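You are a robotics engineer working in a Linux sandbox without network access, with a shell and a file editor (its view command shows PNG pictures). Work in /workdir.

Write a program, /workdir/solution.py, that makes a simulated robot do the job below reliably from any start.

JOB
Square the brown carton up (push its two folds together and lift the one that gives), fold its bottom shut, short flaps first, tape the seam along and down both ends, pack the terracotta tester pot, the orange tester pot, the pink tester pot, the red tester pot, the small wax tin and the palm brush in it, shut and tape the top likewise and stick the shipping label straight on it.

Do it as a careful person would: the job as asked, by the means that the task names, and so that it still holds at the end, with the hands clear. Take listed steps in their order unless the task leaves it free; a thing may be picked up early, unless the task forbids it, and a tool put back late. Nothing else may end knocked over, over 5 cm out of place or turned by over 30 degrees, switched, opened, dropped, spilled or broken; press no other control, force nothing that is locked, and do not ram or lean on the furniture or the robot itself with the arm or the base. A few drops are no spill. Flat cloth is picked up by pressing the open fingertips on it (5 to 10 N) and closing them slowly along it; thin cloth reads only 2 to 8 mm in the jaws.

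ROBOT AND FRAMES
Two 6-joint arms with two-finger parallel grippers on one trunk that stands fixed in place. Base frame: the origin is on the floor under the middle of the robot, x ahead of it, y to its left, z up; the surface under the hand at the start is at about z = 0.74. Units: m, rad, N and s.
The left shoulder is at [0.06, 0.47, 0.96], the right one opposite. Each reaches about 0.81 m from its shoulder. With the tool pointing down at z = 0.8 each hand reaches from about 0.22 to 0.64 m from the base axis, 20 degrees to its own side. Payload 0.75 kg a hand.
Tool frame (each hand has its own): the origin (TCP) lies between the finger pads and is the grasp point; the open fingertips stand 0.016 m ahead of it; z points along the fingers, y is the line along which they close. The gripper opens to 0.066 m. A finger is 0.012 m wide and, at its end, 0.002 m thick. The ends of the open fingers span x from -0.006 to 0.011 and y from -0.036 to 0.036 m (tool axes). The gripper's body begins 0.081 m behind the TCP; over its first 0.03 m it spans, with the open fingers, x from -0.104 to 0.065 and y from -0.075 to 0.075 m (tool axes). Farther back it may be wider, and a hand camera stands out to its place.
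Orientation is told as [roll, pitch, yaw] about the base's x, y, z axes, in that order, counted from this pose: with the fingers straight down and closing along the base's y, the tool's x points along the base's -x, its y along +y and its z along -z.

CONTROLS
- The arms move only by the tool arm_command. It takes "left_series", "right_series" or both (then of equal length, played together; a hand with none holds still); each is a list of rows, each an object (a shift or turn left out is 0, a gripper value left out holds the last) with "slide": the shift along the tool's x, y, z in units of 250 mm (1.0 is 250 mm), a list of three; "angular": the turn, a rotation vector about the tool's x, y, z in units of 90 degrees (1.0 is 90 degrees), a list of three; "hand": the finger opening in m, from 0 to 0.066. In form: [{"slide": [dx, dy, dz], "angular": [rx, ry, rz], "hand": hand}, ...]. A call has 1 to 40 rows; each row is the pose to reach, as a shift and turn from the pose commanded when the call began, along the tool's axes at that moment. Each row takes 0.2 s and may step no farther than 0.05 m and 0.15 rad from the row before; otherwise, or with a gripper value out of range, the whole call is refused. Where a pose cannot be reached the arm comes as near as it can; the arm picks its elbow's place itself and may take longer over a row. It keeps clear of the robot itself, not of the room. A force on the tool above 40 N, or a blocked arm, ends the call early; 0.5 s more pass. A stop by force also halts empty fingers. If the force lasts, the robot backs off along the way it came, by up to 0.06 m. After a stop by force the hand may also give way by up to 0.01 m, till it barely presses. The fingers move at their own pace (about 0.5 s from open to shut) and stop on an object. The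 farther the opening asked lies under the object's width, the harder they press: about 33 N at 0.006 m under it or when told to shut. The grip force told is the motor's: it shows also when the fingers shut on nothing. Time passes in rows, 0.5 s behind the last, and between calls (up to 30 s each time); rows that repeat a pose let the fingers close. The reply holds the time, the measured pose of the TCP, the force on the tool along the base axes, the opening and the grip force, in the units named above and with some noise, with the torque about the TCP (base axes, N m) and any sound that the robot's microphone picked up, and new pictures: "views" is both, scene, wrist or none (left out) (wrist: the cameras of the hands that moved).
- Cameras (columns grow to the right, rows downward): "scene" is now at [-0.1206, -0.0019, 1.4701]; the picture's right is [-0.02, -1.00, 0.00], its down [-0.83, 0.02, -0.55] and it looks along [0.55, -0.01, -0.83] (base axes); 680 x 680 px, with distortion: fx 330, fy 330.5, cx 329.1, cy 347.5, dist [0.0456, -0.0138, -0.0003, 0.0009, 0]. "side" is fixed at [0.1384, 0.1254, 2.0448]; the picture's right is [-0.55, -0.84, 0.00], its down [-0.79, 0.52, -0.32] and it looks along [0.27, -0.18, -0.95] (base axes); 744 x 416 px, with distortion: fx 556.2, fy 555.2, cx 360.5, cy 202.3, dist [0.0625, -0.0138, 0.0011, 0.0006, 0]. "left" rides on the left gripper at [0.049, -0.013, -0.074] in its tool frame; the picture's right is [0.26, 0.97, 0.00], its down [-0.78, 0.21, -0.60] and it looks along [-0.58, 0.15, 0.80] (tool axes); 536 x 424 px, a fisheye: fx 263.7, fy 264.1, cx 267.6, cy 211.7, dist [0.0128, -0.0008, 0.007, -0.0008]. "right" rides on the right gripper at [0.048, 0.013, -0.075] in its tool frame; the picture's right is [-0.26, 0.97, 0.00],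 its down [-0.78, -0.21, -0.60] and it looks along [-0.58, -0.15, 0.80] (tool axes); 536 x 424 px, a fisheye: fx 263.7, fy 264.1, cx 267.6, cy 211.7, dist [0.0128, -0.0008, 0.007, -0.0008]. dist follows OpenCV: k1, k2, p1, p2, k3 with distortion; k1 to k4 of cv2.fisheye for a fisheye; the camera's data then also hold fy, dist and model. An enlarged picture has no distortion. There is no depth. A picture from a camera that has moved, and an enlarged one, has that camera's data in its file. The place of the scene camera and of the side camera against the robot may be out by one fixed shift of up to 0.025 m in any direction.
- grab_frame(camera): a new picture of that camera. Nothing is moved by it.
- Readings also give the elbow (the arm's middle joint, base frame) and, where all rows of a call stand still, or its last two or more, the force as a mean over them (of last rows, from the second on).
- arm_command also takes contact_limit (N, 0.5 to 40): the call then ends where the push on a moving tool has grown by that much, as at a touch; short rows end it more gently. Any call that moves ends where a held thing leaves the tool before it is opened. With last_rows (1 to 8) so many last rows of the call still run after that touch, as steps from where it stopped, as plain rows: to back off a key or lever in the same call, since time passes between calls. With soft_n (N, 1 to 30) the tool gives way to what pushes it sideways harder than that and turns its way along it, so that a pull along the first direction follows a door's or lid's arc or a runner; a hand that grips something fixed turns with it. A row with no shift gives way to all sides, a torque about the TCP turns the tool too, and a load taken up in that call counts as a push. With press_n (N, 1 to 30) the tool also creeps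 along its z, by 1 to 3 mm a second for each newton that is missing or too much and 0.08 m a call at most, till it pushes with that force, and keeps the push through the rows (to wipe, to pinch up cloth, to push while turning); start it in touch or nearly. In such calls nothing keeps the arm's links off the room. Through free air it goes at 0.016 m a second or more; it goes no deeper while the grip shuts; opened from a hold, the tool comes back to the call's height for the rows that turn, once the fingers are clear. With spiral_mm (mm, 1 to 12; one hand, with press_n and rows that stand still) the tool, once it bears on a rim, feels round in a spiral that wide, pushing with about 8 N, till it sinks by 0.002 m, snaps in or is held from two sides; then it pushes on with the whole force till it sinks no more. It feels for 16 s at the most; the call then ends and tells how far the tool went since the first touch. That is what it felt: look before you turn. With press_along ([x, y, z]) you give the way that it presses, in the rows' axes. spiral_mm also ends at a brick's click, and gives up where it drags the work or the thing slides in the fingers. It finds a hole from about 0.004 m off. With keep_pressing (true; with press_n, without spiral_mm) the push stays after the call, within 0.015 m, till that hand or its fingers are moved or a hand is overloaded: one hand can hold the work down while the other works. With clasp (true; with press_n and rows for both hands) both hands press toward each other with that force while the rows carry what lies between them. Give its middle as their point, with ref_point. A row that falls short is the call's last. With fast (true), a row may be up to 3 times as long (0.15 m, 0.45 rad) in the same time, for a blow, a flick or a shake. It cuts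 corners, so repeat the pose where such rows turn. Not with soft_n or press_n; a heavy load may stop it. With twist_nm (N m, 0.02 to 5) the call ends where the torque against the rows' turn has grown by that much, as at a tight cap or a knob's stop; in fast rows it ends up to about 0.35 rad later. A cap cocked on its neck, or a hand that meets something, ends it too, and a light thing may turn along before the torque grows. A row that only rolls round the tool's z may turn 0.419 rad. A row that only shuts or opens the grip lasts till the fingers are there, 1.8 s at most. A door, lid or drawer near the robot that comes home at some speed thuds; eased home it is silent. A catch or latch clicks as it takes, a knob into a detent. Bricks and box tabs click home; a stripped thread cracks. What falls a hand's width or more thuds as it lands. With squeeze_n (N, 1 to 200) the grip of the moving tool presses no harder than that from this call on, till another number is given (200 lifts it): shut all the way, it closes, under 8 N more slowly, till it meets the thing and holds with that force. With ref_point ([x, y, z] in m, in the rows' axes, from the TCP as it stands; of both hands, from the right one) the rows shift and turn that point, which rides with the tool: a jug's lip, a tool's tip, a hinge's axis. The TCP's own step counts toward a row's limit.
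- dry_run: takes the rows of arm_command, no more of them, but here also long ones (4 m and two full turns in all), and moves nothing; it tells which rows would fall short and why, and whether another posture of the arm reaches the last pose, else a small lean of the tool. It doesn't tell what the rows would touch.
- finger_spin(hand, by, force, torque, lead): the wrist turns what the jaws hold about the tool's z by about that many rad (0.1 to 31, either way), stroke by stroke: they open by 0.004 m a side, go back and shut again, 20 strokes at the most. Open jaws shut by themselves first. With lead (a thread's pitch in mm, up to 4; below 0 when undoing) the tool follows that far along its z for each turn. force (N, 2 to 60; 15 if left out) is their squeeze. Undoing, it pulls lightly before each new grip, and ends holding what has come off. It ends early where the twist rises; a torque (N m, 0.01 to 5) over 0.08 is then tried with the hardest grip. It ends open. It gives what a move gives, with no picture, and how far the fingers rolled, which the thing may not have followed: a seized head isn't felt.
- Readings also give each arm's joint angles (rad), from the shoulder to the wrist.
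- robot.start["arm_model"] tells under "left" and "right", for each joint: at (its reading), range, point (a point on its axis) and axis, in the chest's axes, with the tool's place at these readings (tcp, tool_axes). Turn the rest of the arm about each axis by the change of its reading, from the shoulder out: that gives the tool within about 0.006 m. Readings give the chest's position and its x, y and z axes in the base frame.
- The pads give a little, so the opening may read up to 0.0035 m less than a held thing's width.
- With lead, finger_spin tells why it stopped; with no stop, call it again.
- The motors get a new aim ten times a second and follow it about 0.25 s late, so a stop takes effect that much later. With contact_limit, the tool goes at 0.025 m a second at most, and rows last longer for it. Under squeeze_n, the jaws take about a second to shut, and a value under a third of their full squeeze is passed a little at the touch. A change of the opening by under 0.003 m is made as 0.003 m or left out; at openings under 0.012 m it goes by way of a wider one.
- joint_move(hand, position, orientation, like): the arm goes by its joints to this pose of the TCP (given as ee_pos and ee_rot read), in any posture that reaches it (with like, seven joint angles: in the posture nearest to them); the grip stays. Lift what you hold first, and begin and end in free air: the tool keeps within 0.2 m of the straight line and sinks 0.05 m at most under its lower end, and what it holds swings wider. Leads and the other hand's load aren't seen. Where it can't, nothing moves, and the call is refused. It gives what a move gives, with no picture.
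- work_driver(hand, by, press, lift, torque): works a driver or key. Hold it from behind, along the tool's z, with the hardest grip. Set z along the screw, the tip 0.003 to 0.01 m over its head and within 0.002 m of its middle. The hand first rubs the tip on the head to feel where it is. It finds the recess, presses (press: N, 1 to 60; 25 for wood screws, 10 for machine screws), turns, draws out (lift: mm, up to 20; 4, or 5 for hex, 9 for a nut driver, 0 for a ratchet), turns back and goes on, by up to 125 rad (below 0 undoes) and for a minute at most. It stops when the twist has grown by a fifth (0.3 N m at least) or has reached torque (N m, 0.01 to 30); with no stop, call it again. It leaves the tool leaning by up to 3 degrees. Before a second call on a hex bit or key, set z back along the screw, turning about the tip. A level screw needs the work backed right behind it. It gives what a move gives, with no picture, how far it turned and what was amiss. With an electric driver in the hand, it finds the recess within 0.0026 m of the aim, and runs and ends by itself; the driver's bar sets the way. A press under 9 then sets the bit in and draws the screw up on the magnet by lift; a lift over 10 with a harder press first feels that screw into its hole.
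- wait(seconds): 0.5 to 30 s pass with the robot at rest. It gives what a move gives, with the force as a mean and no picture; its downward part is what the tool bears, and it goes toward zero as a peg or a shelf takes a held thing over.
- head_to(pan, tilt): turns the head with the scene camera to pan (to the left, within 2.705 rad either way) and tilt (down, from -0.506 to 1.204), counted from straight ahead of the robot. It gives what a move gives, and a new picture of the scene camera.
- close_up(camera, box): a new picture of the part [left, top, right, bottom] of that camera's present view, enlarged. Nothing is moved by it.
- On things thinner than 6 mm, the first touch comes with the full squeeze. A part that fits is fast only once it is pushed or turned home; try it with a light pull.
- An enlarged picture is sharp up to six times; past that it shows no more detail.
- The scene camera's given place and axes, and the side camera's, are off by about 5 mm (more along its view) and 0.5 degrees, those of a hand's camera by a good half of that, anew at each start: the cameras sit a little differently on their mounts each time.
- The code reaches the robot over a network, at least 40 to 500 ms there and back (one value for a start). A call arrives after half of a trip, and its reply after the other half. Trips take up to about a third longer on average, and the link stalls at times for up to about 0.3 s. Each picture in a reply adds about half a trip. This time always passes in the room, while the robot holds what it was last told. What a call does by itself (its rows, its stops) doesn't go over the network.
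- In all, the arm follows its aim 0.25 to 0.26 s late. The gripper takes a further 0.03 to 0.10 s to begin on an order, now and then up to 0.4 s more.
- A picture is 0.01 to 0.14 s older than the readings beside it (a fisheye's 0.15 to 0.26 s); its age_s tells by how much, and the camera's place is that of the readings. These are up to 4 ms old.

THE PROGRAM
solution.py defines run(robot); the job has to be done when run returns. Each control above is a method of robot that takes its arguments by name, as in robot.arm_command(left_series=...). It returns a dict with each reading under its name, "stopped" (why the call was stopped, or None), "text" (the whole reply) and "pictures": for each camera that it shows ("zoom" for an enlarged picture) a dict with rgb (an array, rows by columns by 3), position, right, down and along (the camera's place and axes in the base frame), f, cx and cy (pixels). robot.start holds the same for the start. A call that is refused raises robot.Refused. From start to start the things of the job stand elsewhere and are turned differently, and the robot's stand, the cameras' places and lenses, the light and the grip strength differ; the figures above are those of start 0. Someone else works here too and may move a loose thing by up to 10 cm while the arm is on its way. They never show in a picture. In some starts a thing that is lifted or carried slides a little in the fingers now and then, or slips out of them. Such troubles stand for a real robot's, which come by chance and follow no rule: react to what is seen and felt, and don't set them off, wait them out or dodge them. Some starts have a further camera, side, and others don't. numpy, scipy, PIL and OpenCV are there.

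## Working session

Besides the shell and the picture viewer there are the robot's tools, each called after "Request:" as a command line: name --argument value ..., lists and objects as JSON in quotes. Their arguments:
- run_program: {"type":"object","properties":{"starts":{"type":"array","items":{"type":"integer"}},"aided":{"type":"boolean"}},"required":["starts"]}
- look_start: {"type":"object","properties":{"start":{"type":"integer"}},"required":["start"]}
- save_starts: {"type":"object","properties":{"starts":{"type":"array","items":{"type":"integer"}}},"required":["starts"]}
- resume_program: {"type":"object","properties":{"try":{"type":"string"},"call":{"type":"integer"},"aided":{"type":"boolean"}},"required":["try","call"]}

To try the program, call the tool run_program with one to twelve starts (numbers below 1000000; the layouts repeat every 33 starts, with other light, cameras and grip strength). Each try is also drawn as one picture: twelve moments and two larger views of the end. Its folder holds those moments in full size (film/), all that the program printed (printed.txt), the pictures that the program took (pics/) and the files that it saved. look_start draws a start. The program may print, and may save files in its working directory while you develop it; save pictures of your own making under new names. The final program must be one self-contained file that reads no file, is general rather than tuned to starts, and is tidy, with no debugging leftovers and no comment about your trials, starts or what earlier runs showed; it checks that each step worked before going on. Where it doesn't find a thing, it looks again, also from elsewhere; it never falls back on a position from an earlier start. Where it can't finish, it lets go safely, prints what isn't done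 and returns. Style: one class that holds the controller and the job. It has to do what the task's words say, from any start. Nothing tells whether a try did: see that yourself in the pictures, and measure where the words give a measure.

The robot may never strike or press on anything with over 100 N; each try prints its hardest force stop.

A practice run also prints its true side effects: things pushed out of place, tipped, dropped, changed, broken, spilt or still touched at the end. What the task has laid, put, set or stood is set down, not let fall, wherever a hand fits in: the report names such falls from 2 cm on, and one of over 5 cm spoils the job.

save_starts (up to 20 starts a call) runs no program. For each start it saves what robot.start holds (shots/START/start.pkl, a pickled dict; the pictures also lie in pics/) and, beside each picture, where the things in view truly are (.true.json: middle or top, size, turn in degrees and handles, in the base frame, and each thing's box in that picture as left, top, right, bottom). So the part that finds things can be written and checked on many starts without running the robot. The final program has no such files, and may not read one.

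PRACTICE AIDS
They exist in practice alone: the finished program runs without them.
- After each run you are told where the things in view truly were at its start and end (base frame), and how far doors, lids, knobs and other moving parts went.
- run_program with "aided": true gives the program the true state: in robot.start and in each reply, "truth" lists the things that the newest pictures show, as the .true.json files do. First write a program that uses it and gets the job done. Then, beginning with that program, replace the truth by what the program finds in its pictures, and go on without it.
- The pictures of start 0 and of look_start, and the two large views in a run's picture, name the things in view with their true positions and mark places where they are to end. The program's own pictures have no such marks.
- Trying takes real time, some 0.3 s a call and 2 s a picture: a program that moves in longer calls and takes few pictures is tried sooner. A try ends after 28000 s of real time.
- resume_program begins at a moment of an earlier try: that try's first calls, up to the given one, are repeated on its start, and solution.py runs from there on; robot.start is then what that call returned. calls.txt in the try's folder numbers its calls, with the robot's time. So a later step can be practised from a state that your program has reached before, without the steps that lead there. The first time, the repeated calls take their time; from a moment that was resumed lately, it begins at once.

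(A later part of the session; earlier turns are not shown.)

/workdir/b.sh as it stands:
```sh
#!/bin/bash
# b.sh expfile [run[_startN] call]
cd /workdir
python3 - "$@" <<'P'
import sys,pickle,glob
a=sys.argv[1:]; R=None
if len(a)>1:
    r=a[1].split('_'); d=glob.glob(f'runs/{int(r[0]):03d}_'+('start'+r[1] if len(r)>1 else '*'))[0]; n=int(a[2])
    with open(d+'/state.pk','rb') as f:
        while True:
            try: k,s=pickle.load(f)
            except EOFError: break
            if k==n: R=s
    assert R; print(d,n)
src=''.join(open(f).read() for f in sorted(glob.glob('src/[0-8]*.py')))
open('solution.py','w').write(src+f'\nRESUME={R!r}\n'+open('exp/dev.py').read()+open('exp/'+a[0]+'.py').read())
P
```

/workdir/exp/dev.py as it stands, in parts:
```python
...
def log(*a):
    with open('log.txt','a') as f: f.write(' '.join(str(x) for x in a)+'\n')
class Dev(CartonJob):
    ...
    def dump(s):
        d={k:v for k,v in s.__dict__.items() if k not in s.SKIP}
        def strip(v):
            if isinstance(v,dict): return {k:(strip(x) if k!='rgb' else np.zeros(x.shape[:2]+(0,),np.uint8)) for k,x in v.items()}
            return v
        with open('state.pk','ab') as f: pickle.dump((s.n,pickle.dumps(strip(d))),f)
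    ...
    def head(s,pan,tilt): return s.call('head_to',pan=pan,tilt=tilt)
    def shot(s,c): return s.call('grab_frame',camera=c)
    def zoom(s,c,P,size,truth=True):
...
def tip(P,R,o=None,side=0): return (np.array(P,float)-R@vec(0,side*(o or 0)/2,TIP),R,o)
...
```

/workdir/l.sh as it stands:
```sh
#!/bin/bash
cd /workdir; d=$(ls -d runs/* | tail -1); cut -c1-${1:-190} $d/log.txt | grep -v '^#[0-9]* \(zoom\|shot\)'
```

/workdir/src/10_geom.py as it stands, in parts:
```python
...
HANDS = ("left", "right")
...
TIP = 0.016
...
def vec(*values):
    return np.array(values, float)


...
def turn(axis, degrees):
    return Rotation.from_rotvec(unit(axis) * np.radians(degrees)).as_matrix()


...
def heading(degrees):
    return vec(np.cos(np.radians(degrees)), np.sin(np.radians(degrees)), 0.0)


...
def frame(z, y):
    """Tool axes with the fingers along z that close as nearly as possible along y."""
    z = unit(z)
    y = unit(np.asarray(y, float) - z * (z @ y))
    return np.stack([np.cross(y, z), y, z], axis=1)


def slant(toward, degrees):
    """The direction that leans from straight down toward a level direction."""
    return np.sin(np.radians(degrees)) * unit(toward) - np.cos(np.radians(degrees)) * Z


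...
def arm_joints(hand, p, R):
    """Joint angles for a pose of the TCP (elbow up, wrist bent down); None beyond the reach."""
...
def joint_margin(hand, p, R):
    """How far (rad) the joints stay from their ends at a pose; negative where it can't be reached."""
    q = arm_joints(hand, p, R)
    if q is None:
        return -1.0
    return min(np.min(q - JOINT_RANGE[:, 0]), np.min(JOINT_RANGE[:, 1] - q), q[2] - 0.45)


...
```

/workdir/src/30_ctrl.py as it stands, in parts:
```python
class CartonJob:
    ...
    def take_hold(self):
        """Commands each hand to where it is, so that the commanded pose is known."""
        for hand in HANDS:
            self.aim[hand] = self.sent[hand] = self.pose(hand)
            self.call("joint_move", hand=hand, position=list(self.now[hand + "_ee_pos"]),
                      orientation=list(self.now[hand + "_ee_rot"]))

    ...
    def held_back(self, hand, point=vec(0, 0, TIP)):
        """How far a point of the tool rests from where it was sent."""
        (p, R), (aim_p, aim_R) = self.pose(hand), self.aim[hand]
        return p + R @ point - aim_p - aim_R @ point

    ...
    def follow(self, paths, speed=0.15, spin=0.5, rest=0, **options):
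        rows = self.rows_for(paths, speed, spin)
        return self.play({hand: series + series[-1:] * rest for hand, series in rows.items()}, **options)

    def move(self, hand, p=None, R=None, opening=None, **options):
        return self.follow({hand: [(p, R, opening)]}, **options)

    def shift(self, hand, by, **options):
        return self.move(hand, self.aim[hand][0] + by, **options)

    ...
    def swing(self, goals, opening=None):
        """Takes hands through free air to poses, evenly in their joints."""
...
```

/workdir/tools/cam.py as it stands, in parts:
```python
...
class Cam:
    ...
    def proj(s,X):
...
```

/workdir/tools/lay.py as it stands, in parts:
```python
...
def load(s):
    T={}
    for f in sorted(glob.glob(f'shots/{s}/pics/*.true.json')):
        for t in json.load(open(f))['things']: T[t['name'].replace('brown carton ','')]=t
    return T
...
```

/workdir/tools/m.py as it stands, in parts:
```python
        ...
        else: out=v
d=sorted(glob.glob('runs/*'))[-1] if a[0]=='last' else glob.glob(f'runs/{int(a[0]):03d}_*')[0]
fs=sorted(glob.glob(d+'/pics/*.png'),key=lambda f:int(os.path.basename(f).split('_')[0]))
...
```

View /workdir/tmp/m.png

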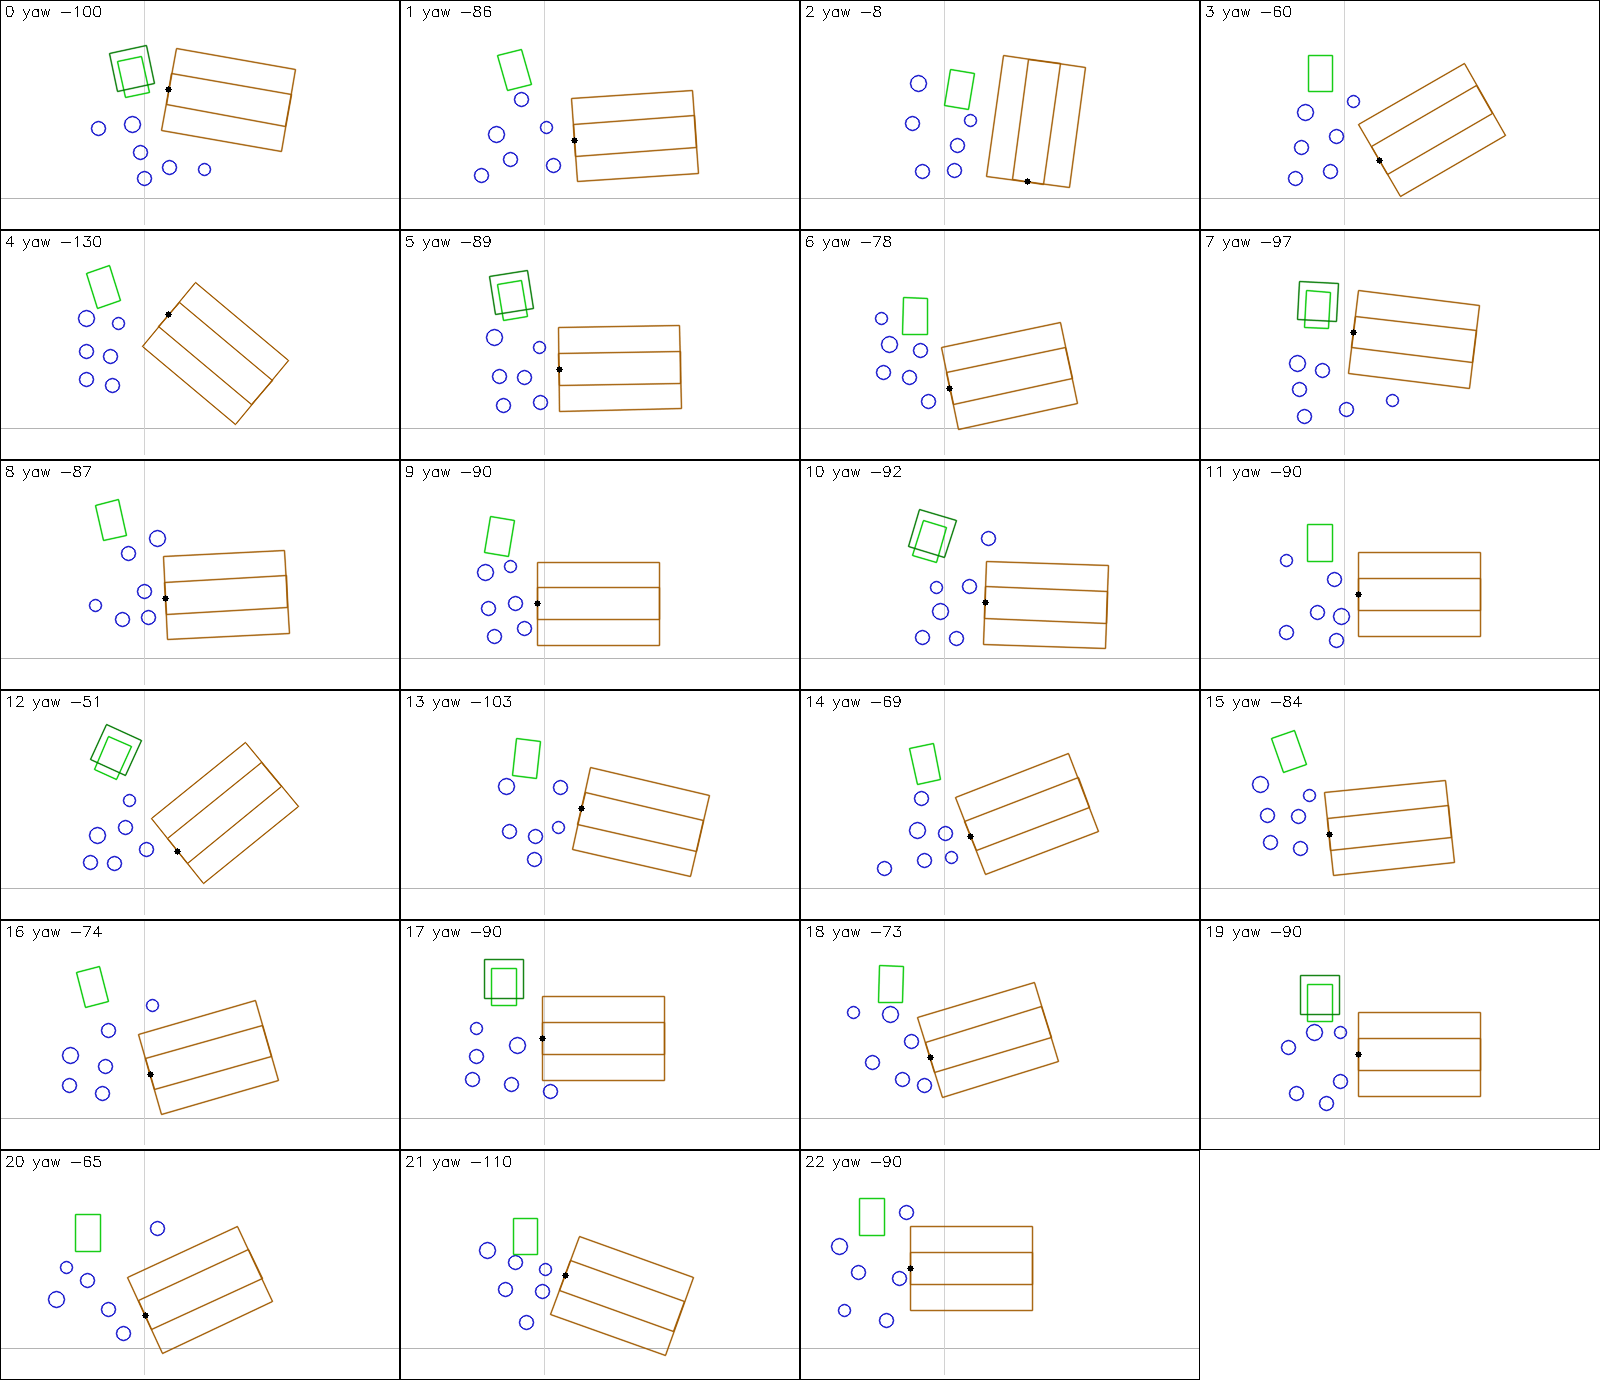

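```bash
cd /workdir
cat >> exp/dev.py <<'E'
def aimed(hand,P,z,y):
    "the roll (of the two) with the better joint margin"
    Rs=[frame(z,y),frame(z,-np.asarray(y,float))]
    return max(Rs,key=lambda R:joint_margin(hand,np.array(P,float)-R[:,2]*TIP,R))
def camdown(h,t):
    z=slant(heading(h),t); R=frame(z,heading(h+90))
    return R if R[2,0]<0 else frame(z,heading(h-90))
def camup(h,t): return camdown(h,t)@turn(Z,180)
E
cat > exp/e11.py <<'E'
def script(b):
    b.take_hold()
    b.head(-0.15,0.8)
    t=b.T['brown carton']; e=heading(t['yaw']); n=heading(t['yaw']-90); L=vec(*t['centre'][:2],0.74)-0.11*e
    log(L,e); b.L,b.e,b.nn=L,e,n
    RL=camup(-45,30); pin=L+0.19*e+0.118*n
    log(arm_joints('left',pin+0.02*Z,RL))
    def RR(t): return frame(slant(-e,t),Z)
    o=0.04
    def tipR(d,z,t): return tip(L+d*e+z*Z,RR(t),o,-1)
    b.swing({'left':tip(pin+0.1*Z,RL)[:2],'right':tipR(0.395,0.1,30)[:2]},0.0)
    b.follow({'left':[tip(pin+0.025*Z,RL,0.0)],'right':[tipR(0.395,0.02,30)]})
    b.follow({'left':[tip(pin-0.006*Z,RL,0.0)],'right':[tipR(0.395,-0.004,30)]},speed=0.05)
    C=L+0.19*e+0.05*Z
    b.zoom('scene',C,0.55)
    z=-0.004+b.held_back('right',vec(0,-o/2,TIP))[2]
    b.follow({'right':[tipR(0.395,z+0.002,30),tipR(0.368,z+0.002,30)]},speed=0.05)
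    b.zoom('scene',C,0.55)
    def arc(ph):
        a=np.radians(ph); return tipR(0.22+0.16*np.cos(a)-0.012,z+0.16*np.sin(a),30)
    for a0,a1 in((0,10),(10,20),(20,30)):
        b.follow({'right':[arc(p) for p in np.linspace(a0,a1,4)[1:]]},speed=0.06)
        b.zoom('scene',C,0.55)
    b.shift('left',0.04*Z+0.03*n); b.zoom('scene',C,0.55)
    b.follow({'right':[arc(p) for p in (20,10,2)]},speed=0.06); b.zoom('scene',C,0.55)
E
./b.sh e11
```

```text
(no output)
```

Request:
run_program --starts '[22]' --aided true

```text
start 22: the program ran to its end; ended at 26 s after 20 calls; force stops 0; side effects: none; picture: runs/014_start22/film.png
truly, at the start (base frame, m): brown carton middle [0.48, -0.005, 0.742], turned -90.0 degrees; terracotta tester pot middle [0.656, 0.117, 0.766], turned 44.0 degrees; brown carton inside top [0.435, -0.005, 0.823], turned -90.0 degrees; orange tester pot middle [0.316, 0.181, 0.766], turned 121.0 degrees; pink tester pot middle [0.449, 0.139, 0.766], turned -119.0 degrees; red tester pot middle [0.467, 0.268, 0.766], turned -69.0 degrees; small wax tin middle [0.548, 0.328, 0.754], turned -126.0 degrees; palm brush middle [0.35, 0.31, 0.771], turned 65.0 degrees; shipping label middle [0.64, 0.225, 0.815], turned -90.0 degrees; brown carton left bottom flap middle [0.393, 0.025, 0.748], turned to 0.0 degrees (shut 90.0, open 0.0); brown carton front bottom flap middle [0.389, -0.005, 0.742], turned to 0.0 degrees (shut 90.0, open 0.0); brown carton left wall middle [0.48, 0.025, 0.748], turned to 2.0 degrees (shut 90.0, open 0.0); brown carton back bottom flap middle [0.389, -0.165, 0.751], turned to 0.0 degrees (shut 90.0, open 0.0); brown carton back wall middle [0.48, -0.165, 0.751], turned to 178.0 degrees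 (shut 90.0, open 0.0); brown carton left top flap middle [0.567, 0.025, 0.748], turned to 0.0 degrees (shut 90.0, open 0.0); brown carton front top flap middle [0.571, -0.005, 0.742], turned to 0.0 degrees (shut 90.0, open 0.0)
truly, at the end (base frame, m): brown carton middle [0.477, -0.006, 0.742], turned -89.0 degrees; terracotta tester pot middle [0.656, 0.117, 0.766], turned 44.0 degrees; brown carton inside top [0.432, -0.007, 0.824], turned -89.0 degrees; orange tester pot middle [0.316, 0.181, 0.766], turned 121.0 degrees; pink tester pot middle [0.449, 0.139, 0.766], turned -119.0 degrees; red tester pot middle [0.467, 0.268, 0.766], turned -69.0 degrees; small wax tin middle [0.548, 0.328, 0.754], turned -126.0 degrees; palm brush middle [0.35, 0.31, 0.771], turned 65.0 degrees; shipping label middle [0.64, 0.225, 0.815], turned -90.0 degrees; brown carton right wall middle [0.48, -0.196, 0.745], turned to 2.0 degrees (shut 90.0, open 0.0); brown carton back wall middle [0.48, -0.166, 0.751], turned to 178.0 degrees (shut 90.0, open 0.0); brown carton right top flap middle [0.568, -0.194, 0.745], turned to -0.0 degrees (shut 90.0, open 0.0); brown carton front bottom flap middle [0.385, -0.007, 0.742], turned to 0.0 degrees (shut 90.0, open 0.0); brown carton back bottom flap middle [0.388, -0.167, 0.751], turned to 0.5 degrees (shut 90.0, open 0.0); brown carton right bottom flap middle [0.393, -0.197, 0.745], turned to -0.1 degrees (shut 90.0, open 0.0); brown carton back top flap middle [0.571, -0.164, 0.751], turned to 0.0 degrees (shut 90.0, open 0.0)
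truly, parts that move: brown carton left bottom flap turns from 90 (shut) to 0 (open) degrees: 0 at the start, 0 to 0 on the way, 0 at the end; brown carton front bottom flap turns from 90 (shut) to 0 (open) degrees: 0 at the start, 0 to 0 on the way, 0 at the end; brown carton left wall turns from 90 (shut) to 0 (open) degrees: 2 at the start, 2 to 2 on the way, 2 at the end; brown carton back bottom flap turns from 90 (shut) to 0 (open) degrees: 0 at the start, 0 to 0.6 on the way, 0.5 at the end; brown carton back wall turns from 90 (shut) to 0 (open) degrees: 178 at the start, 178 to 178 on the way, 178 at the end; brown carton left top flap turns from 90 (shut) to 0 (open) degrees: 0 at the start, 0 to 0 on the way, 0 at the end; brown carton front top flap turns from 90 (shut) to 0 (open) degrees: 0 at the start, 0 to 0 on the way, 0 at the end; brown carton back top flap turns from 90 (shut) to 0 (open) degrees: 0 at the start, 0 to 0 on the way, 0 at the end
```

```bash
cd /workdir && ./l.sh; python3 tools/m.py last -k zoom -c 4 -s 400
```

```text
[0.48  0.105 0.74 ] [ 0. -1.  0.]
[-1.125  0.95   1.155  0.319  0.56   2.572]
#5 t=12 l tip=[ 0.362 -0.086  0.839] d=[ 0 -1 -1] dR=[0 0 0] F=[-5 10  1] o=0.0 g=24
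#5 t=12 r tip=[ 0.48  -0.273  0.85 ] d=[0 0 0] dR=[0 0 0] F=[10  2 -3] o=0.0 g=24
#6 t=14 l tip=[ 0.361 -0.086  0.763] d=[-1 -1 -2] dR=[0 0 0] F=[0 1 2] o=0.0 g=24
#6 t=14 r tip=[ 0.481 -0.274  0.77 ] d=[ 1 -2  0] dR=[ 0  0 -1] F=[3 2 3] o=40.0 g=0
#7 t=16 l tip=[ 0.365 -0.095  0.753] d=[  3 -10  19] dR=[-2 -1  0] F=[-5 10 13] o=0.0 g=24
#7 t=16 r tip=[ 0.485 -0.273  0.753] d=[ 5 -1  7] dR=[ 0 -1 -1] F=[-10  -2  17] o=40.0 g=0
  @8 brown carton [0.483, -0.012, 0.742] y-88.0 t0 | red tape gun [0.519, -0.415, 0.769] y10.0 t0 | Bb=1 Bt=0 Bw=178 Fb=0 Lb=0 Rb=-0
#9 t=17 r tip=[ 0.482 -0.248  0.755] d=[ 2 -2  0] dR=[ 0  0 -1] F=[-7 -3  4] o=40.0 g=0
  @10 brown carton [0.48, -0.01, 0.742] y-87.0 t0 | red tape gun [0.52, -0.415, 0.769] y10.0 t0 | Bb=1 Bt=0 Bw=178 Fb=0 Lb=0 Rb=-0
#11 t=19 r tip=[ 0.479 -0.242  0.78 ] d=[-1  1 -1] dR=[0 1 0] F=[-1 -1 -4] o=40.0 g=0
  @12 brown carton [0.48, -0.01, 0.742] y-87.0 t0 | red tape gun [0.52, -0.415, 0.769] y10.0 t0 | Bb=1 Bt=0 Bw=178 Fb=0 Lb=0 Rb=-0
#13 t=20 r tip=[ 0.479 -0.236  0.807] d=[-1  0 -1] dR=[0 0 0] F=[-2 -1 -5] o=40.0 g=0
  @14 brown carton [0.48, -0.01, 0.742] y-87.0 t0 | Bb=1 Bt=0 Bw=178 Fb=0 Lb=0 Lw=2 Rb=-0
#15 t=22 r tip=[ 0.479 -0.224  0.832] d=[-1  1 -2] dR=[0 0 0] F=[-1  0 -5] o=40.0 g=0
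  @16 brown carton [0.48, -0.01, 0.742] y-87.0 t0 | Bb=1 Bt=0 Bw=178 Fb=0 Lb=0 Lw=2 Rb=-0
#17 t=23 l tip=[ 0.331 -0.086  0.774] d=[-1 -1  0] dR=[0 0 0] F=[  4 -10  -3] o=0.0 g=24
  @18 brown carton [0.477, -0.006, 0.742] y-89.0 t0 | Bb=0 Bt=0 Bw=178 Fb=0 Lb=0 Lw=2 Rb=-0
#19 t=26 r tip=[ 0.48  -0.246  0.759] d=[0 0 0] dR=[0 0 0] F=[2 1 2] o=40.0 g=0
  @20 brown carton [0.477, -0.006, 0.742] y-89.0 t0 | red tape gun [0.52, -0.415, 0.769] y10.0 t0 | Bb=0 Bt=0 Bw=178 Fb=0 Lb=0 Rb=-0
runs/014_start22 7
```

View /workdir/tmp/m.png

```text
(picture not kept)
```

```bash
cd /workdir && cat > tools/v.py <<'E'
#!/usr/bin/env python3
"""v.py RUN id x y z size [id ...]: crops round a point, with marks for extra points given as p=x,y,z"""
import sys,glob,cv2,numpy as np
sys.path.insert(0,'tools'); from cam import Cam
a=[x for x in sys.argv[1:] if not x.startswith('p=')]; pts=[eval(x[2:]) for x in sys.argv[1:] if x.startswith('p=')]
d=sorted(glob.glob('runs/*'))[-1] if a[0]=='last' else glob.glob(f'runs/{int(a[0]):03d}_*')[0]
P=np.array(eval(a[1])); size=float(a[2]); ims=[]
for i in a[3:]:
    f=glob.glob(f'{d}/pics/{int(i):03d}_*.png')[0]; c=Cam.load(f); u,v=c.proj(P); k=600/(c.f*size/np.linalg.norm(P-c.p))
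    im=cv2.warpAffine(c.rgb[...,::-1],np.array([[k,0,300-k*u],[0,k,300-k*v]]),(600,600),flags=cv2.INTER_CUBIC); im=(255*(im/255.)**0.7).astype(np.uint8)
    for p in pts:
        q=(c.proj(np.array(p))-[u,v])*k+300; cv2.drawMarker(im,(int(q[0]),int(q[1])),(0,255,0),0,10,1)
    cv2.putText(im,i,(4,18),0,0.6,(0,255,255),2); ims.append(im)
cv2.imwrite('tmp/m.png',np.hstack(ims))
E
python3 tools/v.py 14 0.48,-0.275,0.76 0.2 10 12 p=0.485,-0.290,0.743 p=0.482,-0.265,0.745 p=0.482,-0.231,0.765 p=0.43,-0.28,0.752
```

```text
(no output)
```

View /workdir/tmp/m.png

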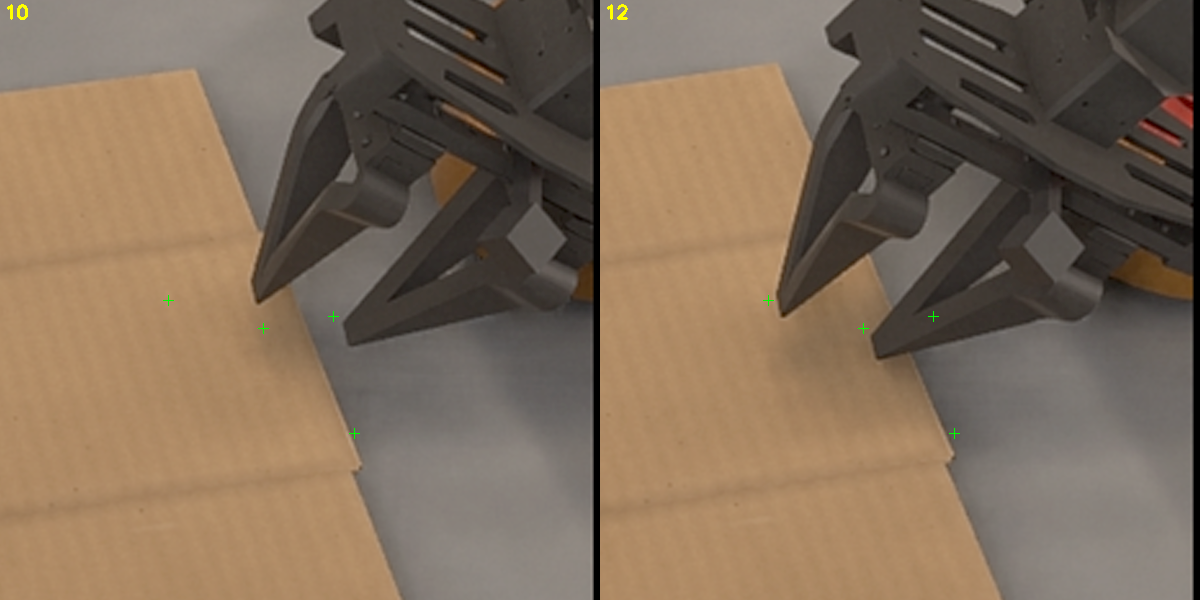

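```bash
cd /workdir && cat > exp/e12.py <<'E'
def script(b):
    b.take_hold(); b.quiet=True
    t=b.T['brown carton'] if hasattr(b,'T') else [x for x in b.robot.start['truth'] if x['name']=='brown carton'][0]
    e=heading(t['yaw']); C=vec(*t['centre'][:2],0.75)+0.08*e
    rng=np.random.default_rng(1); rec=[]
    park={'left':(vec(0.25,0.35,1.0),frame(-Z,Y)),'right':(vec(0.25,-0.4,1.0),frame(-Z,Y))}
    for hand in HANDS:
        b.swing(park,0.0)
        k=0
        while k<20:
            # camera looks at the carton
            h=rng.uniform(-180,180); tl=rng.uniform(0,65); z=slant(heading(h),tl)
            R=frame(z,heading(rng.uniform(-180,180)))
            look=R@vec(-0.58,0.15 if hand=='left' else -0.15,0.8)
            if look[2]>-0.55: continue
            p=C+vec(*rng.uniform(-0.06,0.06,2),0)-look*rng.uniform(0.24,0.36)-R@vec(0.049,0,-0.074)+R[:,0]*0.04
            if p[2]<0.86 or p[0]<0.27 or p[0]>0.58 or joint_margin(hand,p,R)<0.25: continue
            q=arm_joints(hand,p,R); w=p-0.2*z
            if abs(q[3])>1.6 or w[0]<0.2 or w[0]>0.6 or abs(q[5])>2.6: continue
            b.swing({hand:(p,R)}); b.move(hand,rest=2)
            r=b.shot(hand); pic=r['pictures'][hand]
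            rec.append((hand,pic,{kk:v for kk,v in b.now.items() if kk not in('pictures','truth')},b.way[hand].copy())); k+=1
    pickle.dump((rec,b.robot.start['arm_model'],b.robot.start['truth']),open('cal.pk','wb'))
E
./b.sh e12; python3 - <<'E'
import cv2,numpy as np
ims=[cv2.resize(cv2.imread(f'/workdir/shots/{s}/pics/000_scene.png')[130:520,60:680],(266,167),interpolation=cv2.INTER_AREA) for s in range(23)]
ims.append(ims[0]*0); cv2.imwrite('/workdir/tmp/m.png',np.vstack([np.hstack(ims[i:i+6]) for i in range(0,24,6)]))
E
```

```text
(no output)
```

Request:
run_program --starts '[22,17]' --aided true

```text
start 22: the program ran to its end; ended at 306 s after 132 calls; force stops 0; side effects: none; picture: runs/015_start22/film.png
truly, at the start (base frame, m): brown carton middle [0.48, -0.005, 0.742], turned -90.0 degrees; terracotta tester pot middle [0.656, 0.117, 0.766], turned 44.0 degrees; brown carton inside top [0.435, -0.005, 0.823], turned -90.0 degrees; orange tester pot middle [0.316, 0.181, 0.766], turned 121.0 degrees; pink tester pot middle [0.449, 0.139, 0.766], turned -119.0 degrees; red tester pot middle [0.467, 0.268, 0.766], turned -69.0 degrees; small wax tin middle [0.548, 0.328, 0.754], turned -126.0 degrees; palm brush middle [0.35, 0.31, 0.771], turned 65.0 degrees; shipping label middle [0.64, 0.225, 0.815], turned -90.0 degrees; brown carton left bottom flap middle [0.393, 0.025, 0.748], turned to 0.0 degrees (shut 90.0, open 0.0); brown carton front bottom flap middle [0.389, -0.005, 0.742], turned to 0.0 degrees (shut 90.0, open 0.0); brown carton left wall middle [0.48, 0.025, 0.748], turned to 2.0 degrees (shut 90.0, open 0.0); brown carton back bottom flap middle [0.389, -0.165, 0.751], turned to 0.0 degrees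 (shut 90.0, open 0.0); brown carton back wall middle [0.48, -0.165, 0.751], turned to 178.0 degrees (shut 90.0, open 0.0); brown carton left top flap middle [0.567, 0.025, 0.748], turned to 0.0 degrees (shut 90.0, open 0.0); brown carton front top flap middle [0.571, -0.005, 0.742], turned to 0.0 degrees (shut 90.0, open 0.0)
truly, at the end (base frame, m): terracotta tester pot middle [0.656, 0.117, 0.766], turned 44.0 degrees; brown carton inside top [0.435, -0.005, 0.823], turned -90.0 degrees; orange tester pot middle [0.316, 0.181, 0.766], turned 121.0 degrees; pink tester pot middle [0.449, 0.139, 0.766], turned -119.0 degrees; red tester pot middle [0.467, 0.268, 0.766], turned -69.0 degrees; small wax tin middle [0.548, 0.328, 0.754], turned -126.0 degrees; palm brush middle [0.35, 0.31, 0.771], turned 65.0 degrees; shipping label middle [0.64, 0.225, 0.815], turned -90.0 degrees; brown carton right bottom flap middle [0.393, -0.195, 0.745], turned to -0.0 degrees (shut 90.0, open 0.0); brown carton back bottom flap middle [0.389, -0.165, 0.751], turned to 0.0 degrees (shut 90.0, open 0.0); red tape gun middle [0.514, -0.416, 0.769], turned 10.0 degrees; brown carton right wall middle [0.48, -0.195, 0.745], turned to 2.0 degrees (shut 90.0, open 0.0); brown carton back wall middle [0.48, -0.165, 0.751], turned to 178.0 degrees (shut 90.0, open 0.0); brown carton right top flap middle [0.567, -0.195, 0.745], turned to -0.0 degrees (shut 90.0, open 0.0); brown carton back top flap middle [0.571, -0.165, 0.751], turned to 0.0 degrees (shut 90.0, open 0.0); brown carton front bottom flap middle [0.389, -0.005, 0.742], turned to 0.0 degrees (shut 90.0, open 0.0)
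truly, parts that move: brown carton left bottom flap turns from 90 (shut) to 0 (open) degrees: 0 at the start, 0 to 0 on the way, 0 at the end; brown carton front bottom flap turns from 90 (shut) to 0 (open) degrees: 0 at the start, 0 to 0 on the way, 0 at the end; brown carton left wall turns from 90 (shut) to 0 (open) degrees: 2 at the start, 2 to 2 on the way, 2 at the end; brown carton back bottom flap turns from 90 (shut) to 0 (open) degrees: 0 at the start, 0 to 0 on the way, 0 at the end; brown carton back wall turns from 90 (shut) to 0 (open) degrees: 178 at the start, 178 to 178 on the way, 178 at the end; brown carton left top flap turns from 90 (shut) to 0 (open) degrees: 0 at the start, 0 to 0 on the way, 0 at the end; brown carton front top flap turns from 90 (shut) to 0 (open) degrees: 0 at the start, 0 to 0 on the way, 0 at the end; brown carton back top flap turns from 90 (shut) to 0 (open) degrees: 0 at the start, 0 to 0 on the way, 0 at the end

start 17: the program ran to its end; ended at 374 s after 138 calls; force stops 0; side effects: none; picture: runs/015_start17/film.png
truly, at the start (base frame, m): brown carton middle [0.48, -0.105, 0.742], turned -90.0 degrees; terracotta tester pot middle [0.313, -0.02, 0.766], turned -139.0 degrees; brown carton inside top [0.435, -0.105, 0.823], turned -90.0 degrees; orange tester pot middle [0.423, 0.21, 0.766], turned -6.0 degrees; pink tester pot middle [0.336, 0.102, 0.766], turned -94.0 degrees; red tester pot middle [0.351, 0.224, 0.766], turned 89.0 degrees; small wax tin middle [0.459, 0.082, 0.754], turned 91.0 degrees; palm brush middle [0.511, 0.21, 0.771], turned 144.0 degrees; shipping label middle [0.64, 0.125, 0.815], turned -90.0 degrees; brown carton left bottom flap middle [0.393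, -0.075, 0.748], turned to 0.0 degrees (shut 90.0, open 0.0); brown carton front bottom flap middle [0.389, -0.105, 0.742], turned to 0.0 degrees (shut 90.0, open 0.0); brown carton back bottom flap middle [0.389, -0.265, 0.751], turned to 0.0 degrees (shut 90.0, open 0.0); brown carton left wall middle [0.48, -0.075, 0.748], turned to 2.0 degrees (shut 90.0, open 0.0); brown carton back wall middle [0.48, -0.265, 0.751], turned to 178.0 degrees (shut 90.0, open 0.0); label feeder middle [0.666, 0.125, 0.777], turned -90.0 degrees; brown carton left top flap middle [0.567, -0.075, 0.748], turned to 0.0 degrees (shut 90.0, open 0.0)
truly, at the end (base frame, m): terracotta tester pot middle [0.313, -0.02, 0.766], turned -139.0 degrees; brown carton inside top [0.435, -0.105, 0.823], turned -90.0 degrees; orange tester pot middle [0.423, 0.21, 0.766], turned -6.0 degrees; pink tester pot middle [0.336, 0.102, 0.766], turned -94.0 degrees; red tester pot middle [0.351, 0.224, 0.766], turned 89.0 degrees; small wax tin middle [0.459, 0.082, 0.754], turned 91.0 degrees; palm brush middle [0.511, 0.21, 0.771], turned 144.0 degrees; shipping label middle [0.64, 0.125, 0.815], turned -90.0 degrees; brown carton back wall middle [0.48, -0.265, 0.751], turned to 178.0 degrees (shut 90.0, open 0.0); brown carton back bottom flap middle [0.389, -0.265, 0.751], turned to 0.0 degrees (shut 90.0, open 0.0); brown carton back top flap middle [0.571, -0.265, 0.751], turned to 0.0 degrees (shut 90.0, open 0.0); brown carton front bottom flap middle [0.389, -0.105, 0.742], turned to 0.0 degrees (shut 90.0, open 0.0); brown carton left wall middle [0.48, -0.075, 0.748], turned to 2.0 degrees (shut 90.0, open 0.0); brown carton left bottom flap middle [0.393, -0.075, 0.748], turned to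 0.0 degrees (shut 90.0, open 0.0); brown carton front top flap middle [0.571, -0.105, 0.742], turned to 0.0 degrees (shut 90.0, open 0.0); brown carton left top flap middle [0.567, -0.075, 0.748], turned to 0.0 degrees (shut 90.0, open 0.0)
truly, parts that move: brown carton left bottom flap turns from 90 (shut) to 0 (open) degrees: 0 at the start, 0 to 0 on the way, 0 at the end; brown carton front bottom flap turns from 90 (shut) to 0 (open) degrees: 0 at the start, 0 to 0 on the way, 0 at the end; brown carton back bottom flap turns from 90 (shut) to 0 (open) degrees: 0 at the start, 0 to 0 on the way, 0 at the end; brown carton left wall turns from 90 (shut) to 0 (open) degrees: 2 at the start, 2 to 2 on the way, 2 at the end; brown carton back wall turns from 90 (shut) to 0 (open) degrees: 178 at the start, 178 to 178 on the way, 178 at the end; brown carton left top flap turns from 90 (shut) to 0 (open) degrees: 0 at the start, 0 to 0 on the way, 0 at the end; brown carton back top flap turns from 90 (shut) to 0 (open) degrees: 0 at the start, 0 to 0 on the way, 0 at the end; brown carton front top flap turns from 90 (shut) to 0 (open) degrees: 0 at the start, 0 to 0 on the way, 0 at the end
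```

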